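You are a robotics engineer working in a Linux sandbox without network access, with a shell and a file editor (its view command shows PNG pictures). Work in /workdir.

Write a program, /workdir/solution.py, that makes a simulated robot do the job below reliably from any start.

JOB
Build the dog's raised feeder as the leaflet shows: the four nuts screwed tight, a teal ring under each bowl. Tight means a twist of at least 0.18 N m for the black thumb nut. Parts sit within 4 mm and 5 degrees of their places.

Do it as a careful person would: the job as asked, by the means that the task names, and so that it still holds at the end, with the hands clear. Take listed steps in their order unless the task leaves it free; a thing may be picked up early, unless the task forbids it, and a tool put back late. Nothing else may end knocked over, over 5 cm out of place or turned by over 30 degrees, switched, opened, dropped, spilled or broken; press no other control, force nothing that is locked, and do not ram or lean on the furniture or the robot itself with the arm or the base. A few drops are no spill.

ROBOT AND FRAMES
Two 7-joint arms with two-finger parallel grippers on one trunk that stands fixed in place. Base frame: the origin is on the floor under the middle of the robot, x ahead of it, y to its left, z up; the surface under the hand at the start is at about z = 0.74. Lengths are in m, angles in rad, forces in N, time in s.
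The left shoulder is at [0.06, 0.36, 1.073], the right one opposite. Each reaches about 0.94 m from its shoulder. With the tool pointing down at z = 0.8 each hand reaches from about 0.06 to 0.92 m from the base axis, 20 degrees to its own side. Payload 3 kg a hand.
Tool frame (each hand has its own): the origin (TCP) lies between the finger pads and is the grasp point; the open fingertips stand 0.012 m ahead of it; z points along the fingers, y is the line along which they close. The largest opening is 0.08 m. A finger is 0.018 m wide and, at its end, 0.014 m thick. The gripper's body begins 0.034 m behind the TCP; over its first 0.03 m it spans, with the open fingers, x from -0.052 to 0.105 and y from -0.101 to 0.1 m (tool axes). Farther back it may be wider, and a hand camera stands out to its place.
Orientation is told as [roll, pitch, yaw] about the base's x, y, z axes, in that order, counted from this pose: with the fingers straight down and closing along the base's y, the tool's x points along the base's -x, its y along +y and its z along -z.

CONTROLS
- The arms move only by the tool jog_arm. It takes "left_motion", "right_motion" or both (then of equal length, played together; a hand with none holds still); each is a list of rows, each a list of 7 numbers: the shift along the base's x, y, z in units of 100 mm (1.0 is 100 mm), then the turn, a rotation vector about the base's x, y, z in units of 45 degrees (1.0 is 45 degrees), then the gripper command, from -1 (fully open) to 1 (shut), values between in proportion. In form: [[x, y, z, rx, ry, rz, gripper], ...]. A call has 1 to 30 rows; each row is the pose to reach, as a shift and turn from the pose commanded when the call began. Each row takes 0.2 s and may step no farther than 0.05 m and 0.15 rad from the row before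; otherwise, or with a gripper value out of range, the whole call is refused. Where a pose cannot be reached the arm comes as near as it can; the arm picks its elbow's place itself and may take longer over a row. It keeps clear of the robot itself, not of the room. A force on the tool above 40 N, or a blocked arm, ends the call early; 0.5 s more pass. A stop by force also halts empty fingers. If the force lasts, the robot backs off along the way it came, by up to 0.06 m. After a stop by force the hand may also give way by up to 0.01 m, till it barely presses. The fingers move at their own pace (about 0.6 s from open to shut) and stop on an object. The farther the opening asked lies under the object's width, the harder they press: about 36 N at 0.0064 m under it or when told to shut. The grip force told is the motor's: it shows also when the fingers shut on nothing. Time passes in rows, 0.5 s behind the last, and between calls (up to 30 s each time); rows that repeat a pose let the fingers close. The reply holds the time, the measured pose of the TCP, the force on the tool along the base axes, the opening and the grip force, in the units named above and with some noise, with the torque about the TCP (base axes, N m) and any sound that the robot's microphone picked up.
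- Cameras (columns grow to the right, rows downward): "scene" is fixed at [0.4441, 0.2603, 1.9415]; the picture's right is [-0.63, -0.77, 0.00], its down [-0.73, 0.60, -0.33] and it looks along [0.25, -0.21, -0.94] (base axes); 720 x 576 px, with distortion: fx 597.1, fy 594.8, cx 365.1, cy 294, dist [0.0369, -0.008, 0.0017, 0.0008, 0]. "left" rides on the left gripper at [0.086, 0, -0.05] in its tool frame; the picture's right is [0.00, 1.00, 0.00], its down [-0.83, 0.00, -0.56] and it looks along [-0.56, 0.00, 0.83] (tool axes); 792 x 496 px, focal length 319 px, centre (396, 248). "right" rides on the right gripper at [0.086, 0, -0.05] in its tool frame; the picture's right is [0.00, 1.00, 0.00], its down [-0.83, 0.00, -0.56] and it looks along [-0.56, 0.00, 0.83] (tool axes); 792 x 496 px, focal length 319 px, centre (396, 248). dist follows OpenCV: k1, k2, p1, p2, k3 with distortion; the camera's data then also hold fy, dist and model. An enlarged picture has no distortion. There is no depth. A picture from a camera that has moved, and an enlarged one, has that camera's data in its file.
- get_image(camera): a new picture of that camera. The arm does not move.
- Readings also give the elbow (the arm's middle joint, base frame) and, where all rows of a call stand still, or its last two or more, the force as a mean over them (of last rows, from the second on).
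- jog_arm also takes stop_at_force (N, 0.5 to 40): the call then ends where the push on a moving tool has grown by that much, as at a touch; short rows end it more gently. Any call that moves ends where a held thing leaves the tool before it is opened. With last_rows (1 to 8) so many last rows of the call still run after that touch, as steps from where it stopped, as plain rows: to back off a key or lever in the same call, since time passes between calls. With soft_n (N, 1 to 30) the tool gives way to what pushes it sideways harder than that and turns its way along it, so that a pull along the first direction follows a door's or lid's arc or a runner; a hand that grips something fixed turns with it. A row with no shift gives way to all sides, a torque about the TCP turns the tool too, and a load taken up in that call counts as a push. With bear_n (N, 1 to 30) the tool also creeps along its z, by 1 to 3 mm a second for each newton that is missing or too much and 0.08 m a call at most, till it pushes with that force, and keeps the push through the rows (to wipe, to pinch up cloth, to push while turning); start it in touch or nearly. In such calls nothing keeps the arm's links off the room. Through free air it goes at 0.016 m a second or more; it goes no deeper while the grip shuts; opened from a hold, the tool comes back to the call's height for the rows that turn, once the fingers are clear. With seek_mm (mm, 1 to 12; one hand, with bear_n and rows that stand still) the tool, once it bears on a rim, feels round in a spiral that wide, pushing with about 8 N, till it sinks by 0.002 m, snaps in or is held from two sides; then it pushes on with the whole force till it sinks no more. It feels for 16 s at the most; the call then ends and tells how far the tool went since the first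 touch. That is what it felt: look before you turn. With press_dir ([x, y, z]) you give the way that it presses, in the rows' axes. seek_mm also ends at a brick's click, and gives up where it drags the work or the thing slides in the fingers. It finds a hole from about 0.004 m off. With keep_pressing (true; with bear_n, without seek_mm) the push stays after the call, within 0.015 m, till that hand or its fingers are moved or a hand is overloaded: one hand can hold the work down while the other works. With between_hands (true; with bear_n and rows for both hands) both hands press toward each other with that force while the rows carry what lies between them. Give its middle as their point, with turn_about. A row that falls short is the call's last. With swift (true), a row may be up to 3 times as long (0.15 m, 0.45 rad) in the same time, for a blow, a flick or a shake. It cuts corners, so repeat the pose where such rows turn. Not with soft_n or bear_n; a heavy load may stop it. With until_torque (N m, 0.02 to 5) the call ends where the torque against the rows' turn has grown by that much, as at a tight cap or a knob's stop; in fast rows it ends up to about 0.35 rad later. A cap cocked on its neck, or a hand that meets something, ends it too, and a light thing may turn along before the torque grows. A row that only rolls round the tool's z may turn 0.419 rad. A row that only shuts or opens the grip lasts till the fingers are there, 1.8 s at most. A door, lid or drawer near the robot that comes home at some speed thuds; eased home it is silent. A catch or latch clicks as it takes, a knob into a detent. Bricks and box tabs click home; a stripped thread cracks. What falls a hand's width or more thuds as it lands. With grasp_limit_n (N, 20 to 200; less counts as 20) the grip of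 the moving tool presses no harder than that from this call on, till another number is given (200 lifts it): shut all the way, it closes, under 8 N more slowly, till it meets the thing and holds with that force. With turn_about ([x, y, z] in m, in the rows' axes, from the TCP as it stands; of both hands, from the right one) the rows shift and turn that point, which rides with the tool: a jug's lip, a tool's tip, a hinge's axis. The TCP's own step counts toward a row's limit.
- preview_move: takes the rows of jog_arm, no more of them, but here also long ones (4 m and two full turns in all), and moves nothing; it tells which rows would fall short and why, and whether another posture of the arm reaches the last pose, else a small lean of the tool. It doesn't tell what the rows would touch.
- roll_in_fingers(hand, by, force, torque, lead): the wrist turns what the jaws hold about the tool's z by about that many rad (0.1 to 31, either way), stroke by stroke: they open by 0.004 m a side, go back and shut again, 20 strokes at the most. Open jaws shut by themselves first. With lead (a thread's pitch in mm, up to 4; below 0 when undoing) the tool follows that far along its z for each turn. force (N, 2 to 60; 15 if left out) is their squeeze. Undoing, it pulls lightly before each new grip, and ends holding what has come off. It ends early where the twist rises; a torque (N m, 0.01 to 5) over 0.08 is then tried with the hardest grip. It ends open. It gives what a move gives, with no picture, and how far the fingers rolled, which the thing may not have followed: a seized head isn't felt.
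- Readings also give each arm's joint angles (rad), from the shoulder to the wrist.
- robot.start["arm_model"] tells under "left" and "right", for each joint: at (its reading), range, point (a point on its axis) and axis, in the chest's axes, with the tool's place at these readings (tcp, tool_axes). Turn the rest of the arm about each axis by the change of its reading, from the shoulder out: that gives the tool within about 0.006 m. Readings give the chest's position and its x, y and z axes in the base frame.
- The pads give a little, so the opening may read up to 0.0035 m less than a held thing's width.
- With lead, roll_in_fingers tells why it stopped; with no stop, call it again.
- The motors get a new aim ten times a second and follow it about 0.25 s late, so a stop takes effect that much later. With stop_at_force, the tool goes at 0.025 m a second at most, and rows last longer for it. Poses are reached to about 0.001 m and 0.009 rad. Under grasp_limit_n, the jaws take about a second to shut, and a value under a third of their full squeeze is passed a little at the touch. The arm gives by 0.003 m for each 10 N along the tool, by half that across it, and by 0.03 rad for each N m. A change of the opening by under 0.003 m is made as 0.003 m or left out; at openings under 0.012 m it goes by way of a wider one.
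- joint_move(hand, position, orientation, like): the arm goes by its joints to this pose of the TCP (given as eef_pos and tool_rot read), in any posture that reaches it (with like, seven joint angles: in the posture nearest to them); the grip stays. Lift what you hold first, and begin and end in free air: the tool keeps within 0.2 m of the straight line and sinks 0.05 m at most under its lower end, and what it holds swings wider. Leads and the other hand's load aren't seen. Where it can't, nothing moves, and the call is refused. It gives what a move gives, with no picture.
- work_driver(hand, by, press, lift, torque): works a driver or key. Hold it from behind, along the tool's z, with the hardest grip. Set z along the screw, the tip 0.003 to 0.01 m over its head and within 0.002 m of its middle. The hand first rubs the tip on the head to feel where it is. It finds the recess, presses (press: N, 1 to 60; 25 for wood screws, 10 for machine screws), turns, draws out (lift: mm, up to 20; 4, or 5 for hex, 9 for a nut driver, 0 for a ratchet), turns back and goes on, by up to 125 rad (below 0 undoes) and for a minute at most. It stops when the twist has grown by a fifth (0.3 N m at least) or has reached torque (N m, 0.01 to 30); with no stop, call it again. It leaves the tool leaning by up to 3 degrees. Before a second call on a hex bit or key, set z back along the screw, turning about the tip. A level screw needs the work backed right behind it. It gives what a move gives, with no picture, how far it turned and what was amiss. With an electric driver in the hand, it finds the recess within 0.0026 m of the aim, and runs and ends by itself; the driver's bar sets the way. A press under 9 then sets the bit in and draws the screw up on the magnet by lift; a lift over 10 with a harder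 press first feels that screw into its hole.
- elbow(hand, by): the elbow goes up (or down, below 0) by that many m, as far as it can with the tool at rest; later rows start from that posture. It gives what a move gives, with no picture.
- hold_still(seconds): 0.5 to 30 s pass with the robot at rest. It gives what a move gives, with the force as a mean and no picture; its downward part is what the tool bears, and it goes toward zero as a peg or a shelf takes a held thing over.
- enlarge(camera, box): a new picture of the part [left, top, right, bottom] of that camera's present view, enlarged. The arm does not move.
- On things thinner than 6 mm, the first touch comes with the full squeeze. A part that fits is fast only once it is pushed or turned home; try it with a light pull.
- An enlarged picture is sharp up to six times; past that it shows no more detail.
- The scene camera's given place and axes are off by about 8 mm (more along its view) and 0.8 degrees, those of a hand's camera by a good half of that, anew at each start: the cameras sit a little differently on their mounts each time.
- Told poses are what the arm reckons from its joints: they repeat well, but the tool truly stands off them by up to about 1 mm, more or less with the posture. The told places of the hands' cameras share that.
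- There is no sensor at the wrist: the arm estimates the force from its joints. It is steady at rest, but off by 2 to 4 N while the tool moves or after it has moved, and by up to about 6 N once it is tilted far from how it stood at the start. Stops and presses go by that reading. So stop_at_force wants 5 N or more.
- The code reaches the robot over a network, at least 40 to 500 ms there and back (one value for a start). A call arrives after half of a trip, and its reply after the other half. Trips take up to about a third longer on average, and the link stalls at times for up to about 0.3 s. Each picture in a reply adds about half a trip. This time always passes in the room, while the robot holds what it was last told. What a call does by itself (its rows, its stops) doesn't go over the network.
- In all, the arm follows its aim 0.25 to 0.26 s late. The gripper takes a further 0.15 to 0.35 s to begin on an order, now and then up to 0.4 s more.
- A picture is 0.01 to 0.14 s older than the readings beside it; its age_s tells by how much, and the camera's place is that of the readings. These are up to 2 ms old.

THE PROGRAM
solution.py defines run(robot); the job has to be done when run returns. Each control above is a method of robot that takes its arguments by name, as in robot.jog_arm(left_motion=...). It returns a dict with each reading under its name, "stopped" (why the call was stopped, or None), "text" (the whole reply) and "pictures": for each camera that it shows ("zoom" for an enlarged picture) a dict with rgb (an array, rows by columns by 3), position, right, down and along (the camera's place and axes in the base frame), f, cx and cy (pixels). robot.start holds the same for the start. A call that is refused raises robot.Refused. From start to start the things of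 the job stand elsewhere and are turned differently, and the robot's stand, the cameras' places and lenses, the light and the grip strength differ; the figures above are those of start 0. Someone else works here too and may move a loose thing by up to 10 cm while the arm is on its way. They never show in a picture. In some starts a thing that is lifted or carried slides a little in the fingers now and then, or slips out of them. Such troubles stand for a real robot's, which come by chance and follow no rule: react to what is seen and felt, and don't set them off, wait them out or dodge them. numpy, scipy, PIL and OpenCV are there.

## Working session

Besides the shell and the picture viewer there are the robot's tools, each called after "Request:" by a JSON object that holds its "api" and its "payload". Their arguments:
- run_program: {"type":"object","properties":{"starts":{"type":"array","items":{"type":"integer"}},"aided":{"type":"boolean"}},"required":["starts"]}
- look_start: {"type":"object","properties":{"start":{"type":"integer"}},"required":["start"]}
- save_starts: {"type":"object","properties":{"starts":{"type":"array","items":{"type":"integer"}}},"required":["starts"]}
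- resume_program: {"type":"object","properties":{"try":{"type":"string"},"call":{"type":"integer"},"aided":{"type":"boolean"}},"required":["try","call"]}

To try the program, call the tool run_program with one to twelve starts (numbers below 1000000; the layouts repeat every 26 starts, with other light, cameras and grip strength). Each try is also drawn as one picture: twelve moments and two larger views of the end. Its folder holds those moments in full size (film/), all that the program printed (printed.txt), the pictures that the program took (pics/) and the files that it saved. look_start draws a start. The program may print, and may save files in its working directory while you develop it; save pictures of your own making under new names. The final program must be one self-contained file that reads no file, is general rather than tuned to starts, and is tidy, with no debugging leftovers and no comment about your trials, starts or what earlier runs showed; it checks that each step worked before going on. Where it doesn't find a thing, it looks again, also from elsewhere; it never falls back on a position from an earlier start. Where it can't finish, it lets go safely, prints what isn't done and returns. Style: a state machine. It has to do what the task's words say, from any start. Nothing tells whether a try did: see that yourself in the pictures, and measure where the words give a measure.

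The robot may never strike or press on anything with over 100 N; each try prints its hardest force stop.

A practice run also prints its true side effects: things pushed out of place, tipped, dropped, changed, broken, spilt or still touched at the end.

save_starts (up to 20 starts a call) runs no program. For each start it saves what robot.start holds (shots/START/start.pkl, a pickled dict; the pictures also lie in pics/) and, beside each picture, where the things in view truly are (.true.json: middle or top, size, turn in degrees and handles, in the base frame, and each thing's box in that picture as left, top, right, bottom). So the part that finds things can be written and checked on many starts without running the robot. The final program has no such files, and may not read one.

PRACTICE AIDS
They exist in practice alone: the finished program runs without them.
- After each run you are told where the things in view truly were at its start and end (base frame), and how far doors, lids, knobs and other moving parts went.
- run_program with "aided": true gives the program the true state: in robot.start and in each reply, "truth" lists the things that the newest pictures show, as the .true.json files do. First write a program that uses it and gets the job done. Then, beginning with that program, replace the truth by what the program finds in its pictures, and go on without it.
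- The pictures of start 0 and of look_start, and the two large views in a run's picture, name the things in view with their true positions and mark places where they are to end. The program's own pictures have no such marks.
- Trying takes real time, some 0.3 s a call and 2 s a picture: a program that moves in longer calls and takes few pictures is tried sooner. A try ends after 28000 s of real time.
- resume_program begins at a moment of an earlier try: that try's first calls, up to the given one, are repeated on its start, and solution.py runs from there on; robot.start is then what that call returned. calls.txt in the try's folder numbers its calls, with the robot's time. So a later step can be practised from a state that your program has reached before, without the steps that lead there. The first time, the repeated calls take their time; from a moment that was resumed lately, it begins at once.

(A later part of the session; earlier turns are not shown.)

```bash
cd /workdir/dev && cat z_dev.py fake.py t_rod.py ctx.py odd.py ed.py core.py; ls /workdir /workdir/*/ | head -80
```

```text
# ---- dev wrapper
import pickle, time, traceback
SKIP_SCREW = True
_N={BASE:'feeder base',PLATE:'feeder top',LEG:'white leg',NUT:'black thumb nut',RING:'teal ring',BOWL:'small steel bowl',PARTS_BOARD:'grey parts board',BOWL_BOARD:'grey bowl board'}
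class Spy:
    def __init__(s,r): s.r=r; s.start=r.start; s.Refused=r.Refused; s.truth=[]; s.n={}; s.f=open('log.txt','w'); s.clock=0; s.rec=[]; s.calls=0; s.elb={h:[9,-9,9] for h in HANDS}
    def log(s,*a): print(*a,file=s.f,flush=True)
    def __getattr__(s,name):
        def call(**k):
            r=getattr(s.r,name)(**k); s.calls+=1; s.clock=r.get('clock',s.clock)
            for c in r.get('pictures',{}): s.n[c]=s.n.get(c,0)+1
            if name=='get_image' and r.get('truth'): s.truth=r['truth']
            for h in HANDS:
                if h+'_elbow' in r: e=r[h+'_elbow']; E=s.elb[h]; s.elb[h]=[min(E[0],e[1]),max(E[1],e[1]),min(E[2],e[2])]
            if name in('jog_arm','roll_in_fingers','joint_move'):
                std=('clock','left_','right_','chest',"left joints allow","right joints allow")
                x=[l[:110] for l in r['text'].split('\n') if l and not l.startswith(std)]
                if x: s.log('     |',s.calls,name,' ; '.join(x),{h[0]:(np.round(r[h+'_eef_pos'],4).tolist(),r[h+'_contact_force']) for h in HANDS if h+'_motion' in k or k.get('hand')==h})
            return r
        return call
def _off(kind,pose):
    c=at(pose)+pose[:3,2]*{BASE:0.0394,PLATE:-0.005}.get(kind,0)
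    T=[t for t in SPY.truth if t['name']==_N[kind]]
    if not T: return 'no truth'
    t=min(T,key=lambda t:norm(t['centre']-c)); o='err %s tilt %s/%.1f'%(((c-t['centre'])*1e3).round(1),t['tilt'],lean(pose)/DEG)
    return o+(' dyaw %.1f'%(wrapped(4*(heading(pose)-t['yaw']*DEG))/4/DEG) if kind.slab else '')
def _wrap(name,after,owner=None):
    f=getattr(owner,name) if owner else globals()[name]
    def g(*a,**k):
        r=f(*a,**k); after(r,*a,**k); return r
    setattr(owner,name,g) if owner else globals().__setitem__(name,g)
LAST={}
_wrap('fit',lambda r,*a,**k:LAST.update(found=round(r[1],2),pose=r[0]))
_wrap('match',lambda r,*a,**k:LAST.update(match=round(float(r.max()),2) if len(r) else 0))
_wrap('settle',lambda r,kind,pose,views,firm=False:firm and SPY.log('   part',kind.name,'score %.2f'%r[1],'moved',((at(r[0])-at(pose))*1e3).round(1),_off(kind,r[0])))
_wrap('find_hold',lambda r,kind,hold,views,m:SPY.log('   hold',kind.name,LAST['found'],'NONE' if r is hold else ('moved %s rot %s '%(((at(r)-at(hold))*1e3).round(1),(turn_between(hold,r)/DEG).round(1))+_off(kind,views[0].tool@r)),'| planned',_off(kind,views[0].tool@hold)))
_wrap('find_seated',lambda r,kind,seat,views:(len(views)<4 or r is not None) and SPY.log('   seated',kind.name,r is not None,LAST['found'],LAST['match'],((at(LAST['pose'])-at(seat))*1e3).round(1),_off(kind,LAST['pose'])))
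_wrap('track_frame',lambda r,job,*a:SPY.log('   frame',LAST['found'],'moved',((at(job.bench.base.pose)-at(inv(r)@job.bench.base.pose))*1e3).round(1),'%.2f'%(heading(r)/DEG),_off(BASE,job.bench.base.pose)),Job)
_wrap('calibrate',lambda r,rig,h:SPY.log('   cal',h,round(r,2)),Rig)
_wrap('feel',lambda r,job,goals,*a:r>0.002 and SPY.log('   feel short %.1f'%(r*1e3)),Job)
_wrap('recognise',lambda r,known,views:SPY.log('   found',len(views),' '.join('%s%s(%d,%d,%d%s)'%(p.kind.name[0] if not p.kind.slab else p.kind.name[:2].upper(),'' if p.seat is None else p.seat,*(at(p.pose)*1e3).round(),',L%d'%(lean(p.pose)/DEG) if lean(p.pose)>.01 else '') for p in r.parts)))
def _pack(p): return (p.kind.name,p.pose,p.seat,p.tight)
def _state(name):
    f=getattr(Job,name)
    def g(job):
        pl=job.plan; t=time.time()
        SPY.rec.append(dict(state=name,n=dict(SPY.n),calls=SPY.calls,lenses=dict(job.rig.lenses),parts=[_pack(p) for p in job.bench.parts],width={h:float(job.rig.read(h,'width')) for h in HANDS},plan=pl and dict(hand=pl.hand,part=_pack(pl.part),target=_pack(pl.target),pick=pl.pick,hold=pl.hold,put=pl.put)))
        pickle.dump(SPY.rec,open('rec.pkl','wb'))
        if name=='fetch': SPY.log('FETCH t%.0f c%d'%(SPY.clock,SPY.calls),pl.hand,pl.part.kind.name,at(pl.part.pose).round(3),'->',pl.target.seat,at(pl.target.pose).round(3),'cost %.1f tilt %.0f'%(pl.cost,np.arccos(min(1,-pl.pick[2,2]))/DEG))
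        elif name not in('decide','carry','lower','release'): SPY.log(name.upper(),'t%.0f c%d'%(SPY.clock,SPY.calls))
        try: return f(job)
        except (Trouble,SPY.Refused) as e: SPY.log('TROUBLE',name,e,'t%.0f c%d'%(SPY.clock,SPY.calls)); raise
        except Exception: SPY.log('CRASH',traceback.format_exc()); raise
    setattr(Job,name,g)
for _s in State: _state(_s.name.lower())
if SKIP_SCREW:
    def _skip(job):
        for n in job.bench.seated(NUT): n.tight=True
        return State.DECIDE
    Job.tighten=_skip
def run(robot):
    global SPY
    SPY=Spy(robot); job=Job(SPY); job.run()
    SPY.log('END t%.0f c%d'%(SPY.clock,SPY.calls),job.undone(),'troubles',job.troubles,'elbows',{h:np.round(e,2).tolist() for h,e in SPY.elb.items()})
# a kinematic stand-in: exercises the state machine's branches with the real pictures' plumbing but stubbed fits
import sys,glob,random
src=''.join(open(f).read() for f in sorted(glob.glob('/workdir/dev/src/*.py')))
exec(src)
import core
seed=int(sys.argv[1]); P_BAD=float(sys.argv[2]) if len(sys.argv)>2 else 0.0; rnd=random.Random(seed)
K={k.name:k for k in (BASE,PLATE,LEG,NUT,RING,BOWL,PARTS_BOARD,BOWL_BOARD)}
W=[Part(K[p.kind.name],p.pose) for p in core.world(seed)]
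bad=lambda k=1:rnd.random()<P_BAD*k
class R:
    class Refused(Exception): pass
    def __init__(s):
        s.T={'left':station(.49,.18,1.03),'right':station(.65,-.22,1.05)}; s.w=dict(left=.08,right=.08); s.start=s.reply(); s.n=0
    def reply(s,stopped=None,**pics):
        r=dict(stopped=stopped,text=stopped or '',pictures=pics)
        for h,T in s.T.items():
            r[h+'_eef_pos']=at(T).tolist(); r[h+'_tool_rot']=Rotation.from_matrix((T@DOWN)[:3,:3]).as_euler('xyz').tolist(); r[h+'_width']=s.w[h]
            r[h+'_joint angles']=[0]*7; r[h+'_contact_force']=[0,0,0]; r[h+'_torque']=[0,0,0]; r[h+'_gripper_force']=0
        return r
    def pic(s,h):
        E=s.T[h]@MOUNT; return dict(rgb=np.random.randint(0,255,(124,198,3),np.uint8),position=at(E),right=E[:3,0],down=E[:3,1],along=E[:3,2],f=80,cx=99,cy=62)
    def get_image(s,camera): return s.reply(**{camera:s.pic(camera)})
    def enlarge(s,camera,box): assert all(type(b) is int for b in box); return s.reply(zoom=s.pic(camera))
    def hold_still(s,seconds): return s.reply()
    def jog_arm(s,left_motion=None,right_motion=None,**o):
        s.n+=1; stop=None; cut=1
        if 'stop_at_force' in o and bad(3): stop,cut='the force on the tool changed by as much as was asked',0.3
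        elif JOB.carrying and bad(.3): stop,cut='the held thing left the tool',0.5; s.w[JOB.plan.hand]=0.0
        elif bad(.1): stop,cut='force',0.5
        elif bad(.05): raise s.Refused('no')
        for h,m in (('left',left_motion),('right',right_motion)):
            if m is None: continue
            assert 1<=len(m)<=30 and all(type(v) is float for r in m for v in r); m=np.array(m); prev=np.eye(4)
            for r in m:
                p=frame(r[:3]*.1)@turn(r[3:6]*45*DEG); assert norm(at(p)-at(prev))<=.05 and norm(turn_between(prev,p))<=.15 and abs(r[6])<=1,(r,); prev=p
            r=m[-1]; s.T[h]=frame(at(s.T[h])+cut*r[:3]*.1)@turn(cut*r[3:6]*45*DEG)@frame(axes=s.T[h][:3,:3])
            if 'seek_mm' in o and not bad(5): s.T[h]=shifted(s.T[h],-0.011*Z)
            ask=(1-r[6])*.04
            if ask>0: s.w[h]=ask
            elif s.w[h]>0.03: s.w[h]=0.0 if bad() else JOB.plan.part.kind.width if JOB.plan else 0.007
        return s.reply(stop)
    def roll_in_fingers(s,hand,**o): return s.reply(rnd.choice([None,None,'the twist at the wrist rose to the torque asked for']+['other']*bad(3)))
    def joint_move(s,hand,position,orientation,like):
        if bad(3): raise s.Refused('no way')
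        s.T[hand]=frame(position,Rotation.from_euler('xyz',orientation).as_matrix())@DOWN; return s.reply()
def stub(name,result):
    f=globals()[name]
    def g(*a,**k):
        if rnd.random()<0.15: f(*a,**k)
        return result(*a,**k)
    globals()[name]=g
_fit=fit
stub('find_mount',lambda v,w,m=None:(MOUNT,0.2 if bad(5) else 0.9))
stub('fit',lambda shape,pose,*a:(pose,0.1 if bad(.1) else 0.9))
stub('settle',lambda kind,pose,*a,**k:(pose,0.1 if bad() else 0.9))
stub('find_hold',lambda kind,hold,*a:hold)
stub('find_seated',lambda kind,seat,v:None if bad() else shifted(seat,-0.007*Z*(kind is NUT)))
recognise=lambda known,views:Bench(list(known.parts or W),known.spoiled)
for st in State:
    def w(f,n):
        def g(j): SEQ.append(n); return f(j)
        return g
    setattr(Job,st.name.lower(),w(getattr(Job,st.name.lower()),st.name[:3]))
SEQ=[]; r=R(); JOB=Job(r); JOB.run(); print(seed,'calls',r.n,'troubles',JOB.troubles,JOB.undone(),{k:SEQ.count(k) for k in dict.fromkeys(SEQ)})
from ctx import *
import sys
from multiprocessing import Pool
def one(run):
    C=Ctx(run); R=[]
    for i in C.find('carry'):
        B,P,V=C.get(i); k=P.part.kind
        if not V or not P.onto_rods: continue
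        cover(V,k,V[0].tool@P.hold); slab=(B.seated(PLATE) or [B.base])[0]; cover_all(B,V,slab,P.part)
        old=carry(B.base.pose,ROD_TIPS); pose=find_slab(slab,V[:1],at(P.target.pose))
        if pose is None: R.append((run,i,'NONE',None)); continue
        base=pose@inv(slab.pose)@B.base.pose
        for n,s in enumerate([1,3] if k is PLATE else [P.target.seat]):
            tip=carry(base,ROD_TIPS)[s]; poses=frame(tip+grid(*[span(-7,7,.7)]*2,[0])*MM); m=match(ROD,poses,V[1:],.6*MM); best=poses[m.argmax()]
            p,f=fit(ROD,best,V[1:],[2*MM,2*MM,.2*MM,0,0,0],MM*np.array([1,.6,.4]))
            second=m[norm(at(poses)-at(best),axis=1)>2*MM].max()
            v=V[1+n] if k is PLATE else V[-1]; im=draw(v,ROD,p); c=v.project(at(p)[None])[0]; r=int(v.focal*0.011/norm(at(p)-at(v.eye)))
            im=cv2.resize(cv2.getRectSubPix(im,(2*r,2*r),tuple(map(float,c))),(130,130),interpolation=cv2.INTER_AREA)
            R.append((run,i,(k.name,m.max(),second,f,norm(at(p)-tip)*1e3,norm(at(p)-old[s])*1e3),im))
    return R
cv2.setNumThreads(1)
runs=sorted(r.split('/')[-1] for a in sys.argv[1:] for r in glob.glob(f'/workdir/runs/{a}*'))
R=sum(Pool(2).map(one,runs),[]); print([r[:2] for r in R if r[3] is None]); R=[r for r in R if r[3] is not None]
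A=np.array([r[2][1:] for r in R]); print(len(R),'match/second/found/shift from slab/from old: percentiles 0,5,50,95,100'); print(np.percentile(A,[0,5,50,95,100],axis=0).round(2).T)
R.sort(key=lambda r:min(r[2][3]-.5,r[2][1]-r[2][2],(3-r[2][4])/10)); R=R[:24]
for r in R: print(r[0][4:],r[1],r[2][0],np.round(r[2][1:],2))
cv2.imwrite('s1.png',np.vstack([np.hstack([r[3] for r in R[k:k+8]]) for k in (0,8,16)]))
from core import *
import os
KN={k.name:k for k in (BASE,PLATE,LEG,NUT,RING,BOWL,PARTS_BOARD,BOWL_BOARD)}
class Ctx:
    def __init__(s,run):
        s.run=run; s.rec=pickle.load(open(f'/workdir/runs/{run}/rec.pkl','rb'))
        s.files=sorted((f for f in glob.glob(f'/workdir/runs/{run}/pics/*.png') if not os.path.basename(f).startswith('000')),key=lambda f:int(os.path.basename(f).split('_')[0]))
    def find(s,state,kind=None): return [i for i,r in enumerate(s.rec) if r['state']==state and (kind is None or r['plan'] and r['plan']['part'][0]==kind)]
    def call(s,c): return max(i for i,r in enumerate(s.rec) if r['calls']<=c)
    def get(s,i):
        r=s.rec[i]; a=sum(r['n'].values()); b=sum(s.rec[i+1]['n'].values()) if i+1<len(s.rec) else len(s.files)
        mk=lambda t:Part(KN[t[0]],t[1],t[2],t[3]); B=Bench([mk(t) for t in r['parts']]); P=None
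        if r['plan']:
            q=r['plan']; part=min(B.parts,key=lambda p:norm(p.pose-q['part'][1])+9*(p.kind.name!=q['part'][0]))
            P=Transfer(0,q['hand'],part,q['pick'],q['hold'],q['put'],mk(q['target']))
        V=[]; h=None
        for f in s.files[a:b]:
            c=f[:-4].split('_')[-1]; h=c if c!='zoom' else h
            w={'survey':0.08,'carry':r['width'][h],'draw_near':0.042,'tighten':0.042}.get(r['state'],P and P.part.kind.opening)
            v=View(load(f),*r['lenses'][h]); V.append(v); v.hand=h
            for blk in np.concatenate(both_fingers(FINGER_BLOCKS,w)): v.hide(carry(v.tool,blk))
        return B,P,V
def cover_all(B,V,*but):
    for p in B.parts:
        if p not in but: cover(V,p.kind,p.pose)
import sys,re,glob
# prints only the noteworthy lines of the logs
def vec(l,key):
    m=re.search(key+r' \[([^\]]*)\]',l); return [float(x) for x in m.group(1).split()] if m else [0,0,0]
for f in sorted(sum((glob.glob(f'/workdir/runs/{a}*/log.txt') for a in sys.argv[1:]),[])):
    print('==',f.split('/')[-2]); head=None; seeks=0
    for l in open(f):
        l=l.rstrip(); w=l.split(); odd=False
        if not w: continue
        if l.startswith(('FETCH','DRAW','TIGHTEN')): head=l; continue
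        e=max(map(abs,vec(l,'err')))
        if w[0]=='part': odd=float(l.split('score ')[1].split()[0])<0.6 or e>2.5 or max(map(abs,vec(l,'moved')))>6
        elif w[0]=='hold': odd=e>2.5 or max(map(abs,vec(l,'moved')))>3.5 or max(map(abs,vec(l,'rot')))>5
        elif w[0]=='frame': odd=float(w[1])<0.36 or e>3 or max(map(abs,vec(l,'moved')))>4
        elif w[0]=='seated': odd='False' in l or e>3
        elif w[0]=='|': odd=not any(k in l for k in ('as much as was asked','since the first touch','fingers rolled'))
        elif w[0]=='feel': odd=not(head and ' nut ' in head and float(w[2])<9)
        elif w[0]=='cal': odd=float(w[2])<0.7
        elif w[0]=='found': odd=len(w)!=18
        elif w[0] in('CALIBRATE','SURVEY','FINISH','RECOVER'): pass
        else: odd=True
        if odd:
            if head: print(head[:110]); head=None
            print(l[:200])
def sub(f,a,b):
    f='/workdir/dev/src/'+f if not f.startswith('z_') else '/workdir/dev/'+f
    s=open(f).read(); assert s.count(a)==1,(f,a,s.count(a)); open(f,'w').write(s.replace(a,b))
def between(f,a,b,new):
    f='/workdir/dev/src/'+f
    s=open(f).read(); i=s.index(a); j=s.index(b,i) if b else len(s); open(f,'w').write(s[:i]+new+s[j:])
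import glob
exec(''.join(open(f).read() for f in sorted(glob.glob('/workdir/dev/src/[a-d]_*.py'))))
from load import load, pics
from sheet import sheet
def draw(view,shape,pose,im=None,k=1,col=None):
    if im is None:
        im=np.clip(np.exp(view.log)-10,0,255).astype(np.uint8)[...,::-1].copy(); im=cv2.resize(im,None,fx=k,fy=k,interpolation=cv2.INTER_CUBIC)
    _,px,n,sil,seen=view.trace(shape,pose[None])
    for p,s in zip(px[seen],sil[seen]):
        cv2.circle(im,tuple((((p+.5)*k-.5)*16).astype(int)),16,col or ((0,0,255) if s else (0,255,0)),-1,cv2.LINE_AA,4)
    return im
def delta(m):
    d=inv(MOUNT)@m; return np.r_[at(d)*1e3,Rotation.from_matrix(d[:3,:3]).as_rotvec()/DEG]
import pickle, functools
def cast_of(v):
    P=np.concatenate(both_fingers(MM*grid([9],span(11.5,13,0.5),span(-4,7,1)),0.08)); return np.median(sample(v.tint(),v.project(carry(v.tool,P))),0)
@functools.cache
def calib(run,h,first=0):
    v=View(pics(run if run[:3]>"010" else "005_start"+run.split("start")[1],h)[0]); m,_=find_mount([v],0.08)
    zs=[View(p) for p in pics(run,'zoom')] if run.startswith('011') else []
    if zs:
        zs=zs[:2] if h=='left' else zs[2:4]
        for z in zs: z.tool=v.tool
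        m,f=find_mount(zs+[v],0.08,m)
    v.eye=v.tool@m
    return m,cast_of(v)
def view(p,run,h,w=0.08):
    v=View(p,*calib(run,h))
    for blk in np.concatenate(both_fingers(FINGER_BLOCKS,w)): v.hide(carry(v.tool,blk))
    return v
def show(pose): return '%s yaw %.2f lean %.2f'%(np.round(at(pose)*1e3,1),heading(pose)/DEG,lean(pose)/DEG)

from truth import truth
NAMES={BASE:'feeder base',PLATE:'feeder top',LEG:'white leg',NUT:'black thumb nut',RING:'teal ring',BOWL:'small steel bowl',PARTS_BOARD:'grey parts board',BOWL_BOARD:'grey bowl board'}
def world(s):
    T=truth(s%26); P=[]
    for k,n in NAMES.items():
        for t in T:
            if t['name']!=n: continue
            c=np.array(t['centre']); y=t['yaw']*DEG
            if k is BASE: pose=frame([*c[:2],BASE_TOP])@turn(Z,y+90*DEG)
            elif k is PLATE: pose=frame([*c[:2],0.772])@turn(Z,y-90*DEG)
            elif k is BOWL_BOARD: pose=frame([*c[:2],BOARD])@turn(Z,y)
            elif k is PARTS_BOARD: continue
            elif t['tilt']>80: pose=frame(c)@turn(Y,-90*DEG)
            else: pose=frame(c)
            P.append(Part(k,pose))
            if k is PLATE: P.append(Part(PARTS_BOARD,frame([*c[:2],BOARD])@turn(Z,y)@frame([0,-0.048,0])))
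    return P
def tdesc(h,t):
    _,sw,roll,b=coordinates(h,t); z=t[:3,2]
    return 'tilt %2.0f dir %4.0f roll %4.0f'%(norm(sw)/DEG,wrapped(np.arctan2(z[1],z[0])-b)/DEG if norm(sw)>.03 else 0,roll/DEG)

def survey_views(run):
    if run.startswith('011'): return [view(p,run,h) for h in HANDS for p in pics(run,h)[0:3]]
    L=pickle.load(open(f'/workdir/runs/{run}/log.pkl','rb'))['lenses']; V=[]
    for h in HANDS:
        for p in pics(run,h)[1:5]:
            v=View(p,*L[h]); V.append(v)
            for blk in np.concatenate(both_fingers(FINGER_BLOCKS,0.08)): v.hide(carry(v.tool,blk))
    return V
RUNS=sorted(r.split('/')[-1] for r in glob.glob('/workdir/runs/01[13]_*'))
/workdir:
dev
pics
runs
shots
solution.py
start0

/workdir/dev/:
ba.py
build.sh
col.py
core.py
ctx.py
e1.py
e2.py
e3.py
e4.py
e5.py
e6.py
e7.py
e8.py
e9.py
ed.py
fake.py
fing.pkl
fing.py
fing2.pkl
geo.py
grip.py
lib0.py
load.py
odd.py
s1.png
s2.png
s3.png
sheet.py
src
src_old
t_cal.py
t_close.py
t_col.py
t_dbg.py
t_dims.py
t_far.py
t_find.py
t_fing.py
t_fr.py
t_hold.py
t_hold2.py
t_nut.py
t_plan.py
t_rec.py
t_rod.py
t_seq.py
t_shape.py
t_wrist.py
truth.py
z_dev.py

/workdir/pics/:

/workdir/runs/:
003_start0
004_start0
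005_start1
005_start11
006_start1
006_start11
007_start1
008_start1
009_start1
010_start1
011_start31
011_start37
011_start40
011_start46
012_start0
012_start1
012_start7
```

View /workdir/start0/pics/000_scene.png

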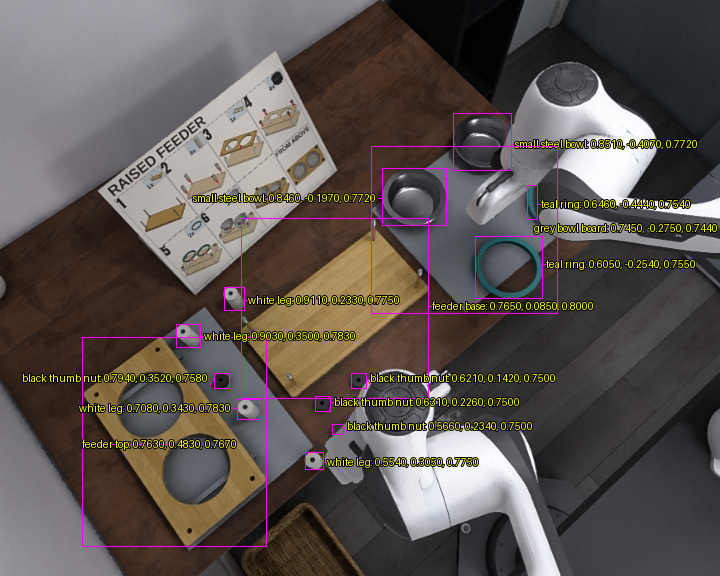

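```bash
cd /workdir && ls runs | tr '\n' ' '; echo; ls runs/016_start83; cat runs/016_start84/log.txt | cut -c1-230 | head -120
```

```text
003_start0 004_start0 005_start1 005_start11 006_start1 006_start11 007_start1 008_start1 009_start1 010_start1 011_start31 011_start37 011_start40 011_start46 012_start0 012_start1 012_start7 013_start53 013_start55 013_start57 013_start58 013_start60 013_start64 013_start66 013_start71 013_start72 013_start73 013_start75 013_start77 014_start0 014_start29 014_start37 014_start46 015_start81 015_start83 015_start84 015_start86 015_start89 015_start90 015_start92 015_start98 016_start81 016_start83 016_start84 016_start86 016_start89 016_start90 016_start92 016_start98 017_start83 
calls.txt
film
film.png
log.txt
pics
printed.txt
rec.pkl
solution.py
CALIBRATE t0 c0
   cal left 0.88
   cal right 0.86
SURVEY t0 c6
   found 8 BA(762,85,761) TO(761,495,772) b(885,-374,772) b(819,-196,772) r(664,-196,756) r(608,-401,752,L5) PA(759,448,748) BO(742,-275,748) l(607,114,775) l(897,360,783) l(585,257,775) l(624,369,783) n(580,307,758) n(925,221,750
FETCH t17 c18 left nut [0.625 0.018 0.75 ] -> None [0.746 0.355 0.758] cost 1.9 tilt 0
   part nut score 0.82 moved [ 2.2 -0.1 -0.2] err [-0.7  1.3 -0.2] tilt 0/0.1
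   hold nut 0.46 moved [-0.3  0.   0.4] rot [0.  0.2 0. ] err [-0.7  1.1 -0.3] tilt 0/0.0 | planned err [-0.9  1.4  0.1] tilt 0/0.2
   part nut score 0.90 moved [-0.9 -0.2  0.2] err [-1.8  1.8  0.2] tilt 0/0.0
FETCH t84 c38 left leg [0.624 0.369 0.783] -> 0 [0.692 0.246 0.796] cost 2.1 tilt 0
   part leg score 0.91 moved [ 0.4  0.1 -0.2] err [-1.6  0.8 -0.2] tilt 0/0.0
   hold leg 0.8 moved [-0.5 -0.   0.3] rot [ 0.1 -0.3  0. ] err [-1.1  0.4 -0.4] tilt 0/0.3 | planned err [-1.6  0.5 -0.1] tilt 0/0.0
   frame 0.63 moved [ 1.2 -0.1 -0. ] -0.20 err [-2.1  0.3  0. ] tilt 0/0.0 dyaw -0.3
   frame 0.58 moved [-0.1  0.   0. ] 0.03 err [-2.1  0.3  0. ] tilt 0/0.0 dyaw -0.3
   seated leg True 0.92 0.98 [-0.4 -0.6 -0.7] err [-0.8  1.1 -1.1] tilt 0/0.1
FETCH t121 c59 right leg [0.607 0.114 0.775] -> 2 [ 0.692 -0.074  0.796] cost 2.1 tilt 0
   part leg score 0.97 moved [ 0.6 -1.6 -0.5] err [-2.  -0.1 -0.5] tilt 0/0.1
   hold leg 0.81 moved [-1.7 -0.1 -0.2] rot [ 0.2 -0.6 -0. ] err [-2.7 -0.7 -0.2] tilt 0/0.6 | planned err [-4.2 -1.4 -0.4] tilt 0/0.3
   frame 0.55 moved [-0.5 -0.5 -0. ] 0.32 err [-2.7 -0.2  0. ] tilt 0/0.0 dyaw 0.0
     | 76 jog_arm stopped in row 8 (right hand): the force on the tool changed by as much as was asked; the commanded pose now l {'r': ([0.6909, -0.0764, 0.9185], [0.9, -1.3, 2.3])}
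   feel short 7.7
     | 77 jog_arm the right tool went since the first touch: [0.0008, 0.0001, -0.0802] {'r': ([0.6918, -0.0761, 0.8384], [1.6, 0.5, 0.1])}
   frame 0.58 moved [ 0.1 -0.3  0. ] -0.00 err [-2.5 -0.5  0. ] tilt 0/0.0 dyaw 0.0
   seated leg True 0.88 0.98 [-0.3  0.3 -1.7] err [-2.7 -0.2 -2.1] tilt 0/0.2
FETCH t167 c81 right leg [0.585 0.257 0.775] -> 3 [ 0.833 -0.075  0.796] cost 2.5 tilt 15
   part leg score 0.94 moved [ 0.6 -1.4 -0.7] err [-1.9 -0.3 -0.7] tilt 0/0.2
   hold leg 0.73 moved [-1.3 -0.   0.1] rot [ 0.1 -0.6 -0. ] err [-2.3  0.4 -0.9] tilt 0/0.6 | planned err [-3.6 -0.  -1.2] tilt 0/0.3
   frame 0.56 moved [-1.1  0.   0. ] -0.01 err [-3.6 -0.4  0. ] tilt 0/0.0 dyaw 0.0
     | 97 jog_arm stopped in row 9 (right hand): the force on the tool changed by as much as was asked; the commanded pose now l {'r': ([0.8304, -0.0762, 0.9182], [1.9, 2.1, 1.8])}
   feel short 7.4
     | 98 jog_arm the right tool went since the first touch: [0.0022, -0.0007, -0.08] {'r': ([0.8327, -0.0768, 0.838], [2.0, 0.8, 0.7])}
   frame 0.54 moved [-0.2  0.1 -0. ] 0.05 err [-3.8 -0.4  0. ] tilt 0/0.0 dyaw 0.1
   seated leg True 0.9 0.95 [ 0.8  0.7 -0.5] err [-2.8  0.4 -0.9] tilt 0/0.3
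FETCH t210 c102 left leg [0.897 0.36  0.783] -> 1 [0.831 0.245 0.796] cost 2.7 tilt 15
   part leg score 0.96 moved [ 1.9  0.8 -0.4] err [-1.7  0.3 -0.4] tilt 0/0.1
   hold leg 0.7 moved [-0.5 -0.1  0.4] rot [ 0.2 -0.4 -0. ] err [-1.2  1.  -0.7] tilt 0/0.3 | planned err [-1.8  1.2 -0.5] tilt 0/0.3
   frame 0.53 moved [0.8 1.3 0. ] -0.53 err [-3.1  0.9  0. ] tilt 0/0.0 dyaw -0.5
   frame 0.52 moved [-0.   0.4 -0. ] 0.04 err [-3.1  1.3  0. ] tilt 0/0.0 dyaw -0.4
   seated leg True 0.92 0.94 [0.8 0.  0.4] err [-2.1  0.8 -0. ] tilt 0/0.1
DRAW_NEAR t248 c124
   frame 0.49 moved [ 1.2 -1.  -0. ] 0.35 err [-1.9  0.3 -0. ] tilt 0/0.0 dyaw -0.1
   frame 0.49 moved [0.6 0.6 0. ] -0.07 err [-2.5  0.9  0. ] tilt 0/0.0 dyaw -0.1
FETCH t269 c136 left nut [0.925 0.221 0.75 ] -> None [0.637 0.356 0.758] cost 8.6 tilt 35
   part nut score 0.93 moved [3.  0.8 0. ] err [-0.6  1.6  0. ] tilt 0/0.0
   hold nut 0.94 moved [0.9 0.  0.3] rot [0.  0.2 0. ] err [-1.2  0.5  0.7] tilt 0/0.3 | planned err [-0.4  0.7  0.4] tilt 0/0.3
   part nut score 0.89 moved [-0.3 -0.4  0.2] err [-1.  -0.1  0.2] tilt 0/0.0
FETCH t312 c156 left top [0.761 0.495 0.772] -> 0 [0.728 0.086 0.841] cost 1.3 tilt 0
   part top score 0.89 moved [-0.1  1.2 -0.3] err [-1.4  1.4 -0.3] tilt 0/0.2 dyaw 0.2
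   hold top 0.5 moved [-1.2  0.1  0.9] rot [0.5 0.  0. ] err [-1.1  0.8 -0.2] tilt 0/0.5 dyaw -0.2 | planned err [-2.3  0.8  0.6] tilt 0/0.2 dyaw -0.2
   frame 0.47 moved [ 1.2  0.1 -0. ] -0.06 err [-1.3  1.   0. ] tilt 0/0.0 dyaw -0.2
   frame 0.56 moved [-0.4  0.1  0. ] 0.01 err [-1.7  1.1  0. ] tilt 0/0.0 dyaw -0.2
   seated top True 0.7 0.63 [ 0.1 -0.  -0.2] err [-0.7  1.1 -0.6] tilt 0/0.6 dyaw -0.2
FETCH t349 c175 left nut [0.58  0.307 0.758] -> 1 [0.799 0.246 0.858] cost 1.9 tilt 0
   part nut score 0.93 moved [ 0.8 -0.2 -0. ] err [-1.   0.4 -0. ] tilt 0/0.0
   hold nut 0.6 moved [-0.6  0.1  0.2] rot [-0.   0.2  0. ] err [-1.2  1.  -0.5] tilt 0/0.2 | planned err [-1.7  1.  -0.2] tilt 0/0.2
   frame 0.51 moved [-1.9  0.8 -0. ] -0.42 err [-3.6  1.9  0. ] tilt 0/0.0 dyaw -0.6
   frame 0.66 moved [ 0.  -0.5  0. ] 0.46 err [-3.6  1.4  0. ] tilt 0/0.0 dyaw -0.1
   seated nut True 0.56 0.79 [ 0.8 -0.1  0.4] err [-1.3  1.1  0.5] tilt 0/0.6
TIGHTEN t381 c196
   frame 0.73 moved [-0.   0.1 -0. ] -0.04 err [-3.6  1.5  0. ] tilt 0/0.0 dyaw -0.2
   seated nut True 0.59 0.76 [ 0.  -0.1  1. ] err [-2.1  1.2  1.1] tilt 0/0.6
     | 203 roll_in_fingers fingers rolled: 19.373 ; strokes: 7 {'l': ([0.7964, 0.2469, 0.8608], [-0.7, 0.4, 2.4])}
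     | 204 roll_in_fingers fingers rolled: 15.708 ; strokes: 6 {'l': ([0.7976, 0.2453, 0.8583], [0.3, 1.8, 1.6])}
     | 205 roll_in_fingers fingers rolled: 4.765 ; strokes: 4 ; stopped: the twist at the wrist rose to the torque asked for {'l': ([0.7971, 0.246, 0.8584], [-0.3, 1.4, 2.4])}
   frame 0.7 moved [-0.9 -0.1  0. ] 0.27 err [-2.5  1.4  0. ] tilt 0/0.0 dyaw 0.1
   seated nut True 0.57 0.72 [ 0.5 -0.1 -6.9] err [-1.3  1.4  0.2] tilt 0/0.7
FETCH t562 c211 left nut [0.637 0.356 0.758] -> 0 [0.655 0.246 0.858] cost 2.0 tilt 0
   part nut score 0.96 moved [-0.3  0.6  0.1] err [-1.3  0.6  0.1] tilt 0/0.1
   hold nut 0.38 moved [-0.2  0.1  0.8] rot [0.  0.1 0. ] err [-1.3  1.1 -0.1] tilt 0/0.2 | planned err [-1.5  1.2  0.7] tilt 0/0.3
   frame 0.58 moved [ 1.2 -0.7  0. ] 0.00 err [-1.3  0.7  0. ] tilt 0/0.0 dyaw 0.1
   frame 0.62 moved [-0.6  0.3  0. ] 0.06 err [-1.9  1.   0. ] tilt 0/0.0 dyaw 0.2
   seated nut True 0.41 0.95 [ 0.4 -0.4 -0.4] err [-1.   1.4 -0.3] tilt 0/0.1
TIGHTEN t595 c233
   frame 0.65 moved [ 0.  -0.4  0. ] 0.00 err [-1.9  0.6  0. ] tilt 0/0.0 dyaw 0.2
   seated nut True 0.44 0.96 [ 0.4 -0.2 -0.1] err [-0.9  1.1 -0. ] tilt 0/0.1
     | 240 roll_in_fingers fingers rolled: 19.548 ; strokes: 7 {'l': ([0.6559, 0.2452, 0.8597], [-1.0, 2.0, 2.0])}
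     | 241 roll_in_fingers fingers rolled: 15.708 ; strokes: 6 {'l': ([0.6545, 0.244, 0.8565], [-0.3, 1.7, 1.3])}
     | 242 roll_in_fingers fingers rolled: 10.699 ; strokes: 8 ; stopped: the twist at the wrist rose to the torque asked for {'l': ([0.6534, 0.2452, 0.8568], [-1.1, 1.2, 2.8])}
   frame 0.63 moved [-2.2  0.7  0. ] 0.53 err [-2.1  1.2  0. ] tilt 0/0.0 dyaw -0.3
   seated nut True 0.38 0.89 [ 0.2 -0.2 -7.1] err [-0.8  1.2 -0. ] tilt 0/0.1
FETCH t811 c248 left nut [0.745 0.355 0.758] -> 2 [ 0.656 -0.075  0.858] cost 2.1 tilt 0
   part nut score 0.95 moved [0.2 0.2 0.1] err [-1.7  2.   0.1] tilt 0/0.1
   hold nut 0.97 moved [-0.9  0.1  0.3] rot [0.  0.1 0. ] err [-0.7  1.2  0.2] tilt 0/0.0 | planned err [-1.   2.1  0.5] tilt 0/0.1
   frame 0.51 moved [1.3 0.4 0. ] 0.39 err [-0.7  1.6  0. ] tilt 0/0.0 dyaw 0.1
   frame 0.56 moved [0.1 0.1 0. ] -0.16 err [-0.7  1.7  0. ] tilt 0/0.0 dyaw -0.1
   seated nut True 0.57 0.65 [ 0.3 -0.1  0.1] err [-0.8  1.5  0.2] tilt 0/0.2
TIGHTEN t848 c270
   frame 0.69 moved [-2.5 -1.1  0. ] 0.04 err [-3.2  0.6  0. ] tilt 0/0.0 dyaw -0.0
   seated nut True 0.48 0.98 [ 0.8 -0.2 -0.4] err [-2.7  0.2 -0.3] tilt 0/0.3
     | 278 roll_in_fingers fingers rolled: 17.977 ; strokes: 7 {'r': ([0.6585, -0.0752, 0.8606], [2.0, 0.0, 1.0])}
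     | 279 roll_in_fingers fingers rolled: 15.708 ; strokes: 6 {'r': ([0.6579, -0.0758, 0.8585], [3.5, -0.2, 1.9])}
     | 280 roll_in_fingers fingers rolled: 5.027 ; strokes: 4 ; stopped: the twist at the wrist rose to the torque asked for {'r': ([0.6587, -0.0763, 0.8577], [3.2, -0.8, 1.9])}
   frame 0.67 moved [-0.3 -0.   0. ] -0.12 err [-3.5  0.6  0. ] tilt 0/0.0 dyaw -0.1
   seated nut True 0.46 0.94 [ 0.5 -0.2 -7.4] err [-2.7  0.3 -0.3] tilt 0/0.4
FETCH t1034 c286 right nut [0.6   0.201 0.75 ] -> 3 [ 0.795 -0.073  0.858] cost 6.2 tilt 45
   part nut score 0.92 moved [ 3.3 -0.3 -0. ] err [-0.2  0.8 -0. ] tilt 0/0.1
   hold nut 0.8 moved [-0.8 -0.1  0.6] rot [ 0.  -0.3  0. ] err [ 0.5 -0.5 -0.2] tilt 0/0.2 | planned err [ 0.6 -0.7  0.9] tilt 0/0.2
   frame 0.45 moved [ 3.2 -0.9 -0. ] -0.06 err [-0.3 -0.3  0. ] tilt 0/0.0 dyaw -0.2
   frame 0.58 moved [ 0.2 -0.   0. ] -0.08 err [-0.1 -0.3  0. ] tilt 0/0.0 dyaw -0.3
   seated nut True 0.6 0.99 [ 0.4  0.3 -1.7] err [ 0.3 -0.1 -1.6] tilt 0/0.3
TIGHTEN t1070 c308
   frame 0.75 moved [-3.8  0.3 -0. ] 0.27 err [-3.9 -0.   0. ] tilt 0/0.0 dyaw -0.0
   seated nut True 0.62 0.96 [ 0.7  0.1 -0.4] err [-2.5  0.3 -0.3] tilt 0/0.6
     | 315 roll_in_fingers fingers rolled: 17.628 ; strokes: 7 {'r': ([0.7982, -0.0741, 0.8616], [3.0, 0.3, 1.1])}
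     | 316 roll_in_fingers fingers rolled: 15.533 ; strokes: 6 {'r': ([0.7976, -0.0741, 0.8592], [2.6, 0.0, 1.0])}
     | 317 roll_in_fingers fingers rolled: 6.842 ; strokes: 5 ; stopped: the twist at the wrist rose to the torque asked for {'r': ([0.7964, -0.0762, 0.8584], [2.3, 1.2, 0.7])}
   frame 0.77 moved [-0.9 -1.8  0. ] -0.09 err [-3.8 -0.8  0. ] tilt 0/0.0 dyaw -0.1
   seated nut True 0.57 0.92 [ 0.3  0.5 -7.1] err [-3.  -0.2 -0. ] tilt 0/0.7
FETCH t1261 c323 right ring [ 0.608 -0.401  0.752] -> 0 [0.72  0.161 0.836] cost 2.8 tilt 14
   part ring score 0.97 moved [ 0.6  0.1 -0.2] err [-2.2  1.8 -1.1] tilt 6/5.6
   hold ring 0.71 moved [-2.6  0.7 -0.7] rot [ 0.1 -0.5 -0.8] err [-0.7 -0.6 -2.5] tilt 0/0.5 | planned err [-0.4 -3.1 -3.6] tilt 0/0.2
   frame 0.77 moved [3.  0.2 0. ] -0.18 err [-0.9 -0.6  0. ] tilt 0/0.0 dyaw -0.3
   frame 0.97 moved [-0.   0.2  0. ] -0.10 err [-1.9 -0.4  0. ] tilt 0/0.0 dyaw -0.4
   seated ring False 0.94 0.97 [ 0.4 -1.8  6.3] err [-1.3 -1.2 -1.9] tilt 6/6.1
TROUBLE release the ring does not sit in its place t1294 c340
RECOVER t1294 c340
SURVEY t1296 c341
   seated ring True 0.53 0.75 [ 2.  -1.7  3.3] err [-1.1  0.3 -4.9] tilt 6/3.0
   found 8 BA(722,85,761) l0(651,244,796) l1(791,245,796) l2(654,-76,796) l3(794,-75,796) TO0(722,85,841) r0(722,163,836) n0(651,244,858) n1(791,245,858) n2(654,-76,858) n3(794,-75,858) b(885,-374,772) b(819,-196,772) r(664,-196,7
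FETCH t1310 c353 right ring [ 0.664 -0.196  0.756] -> 1 [0.723 0.007 0.836] cost 2.9 tilt 0
```

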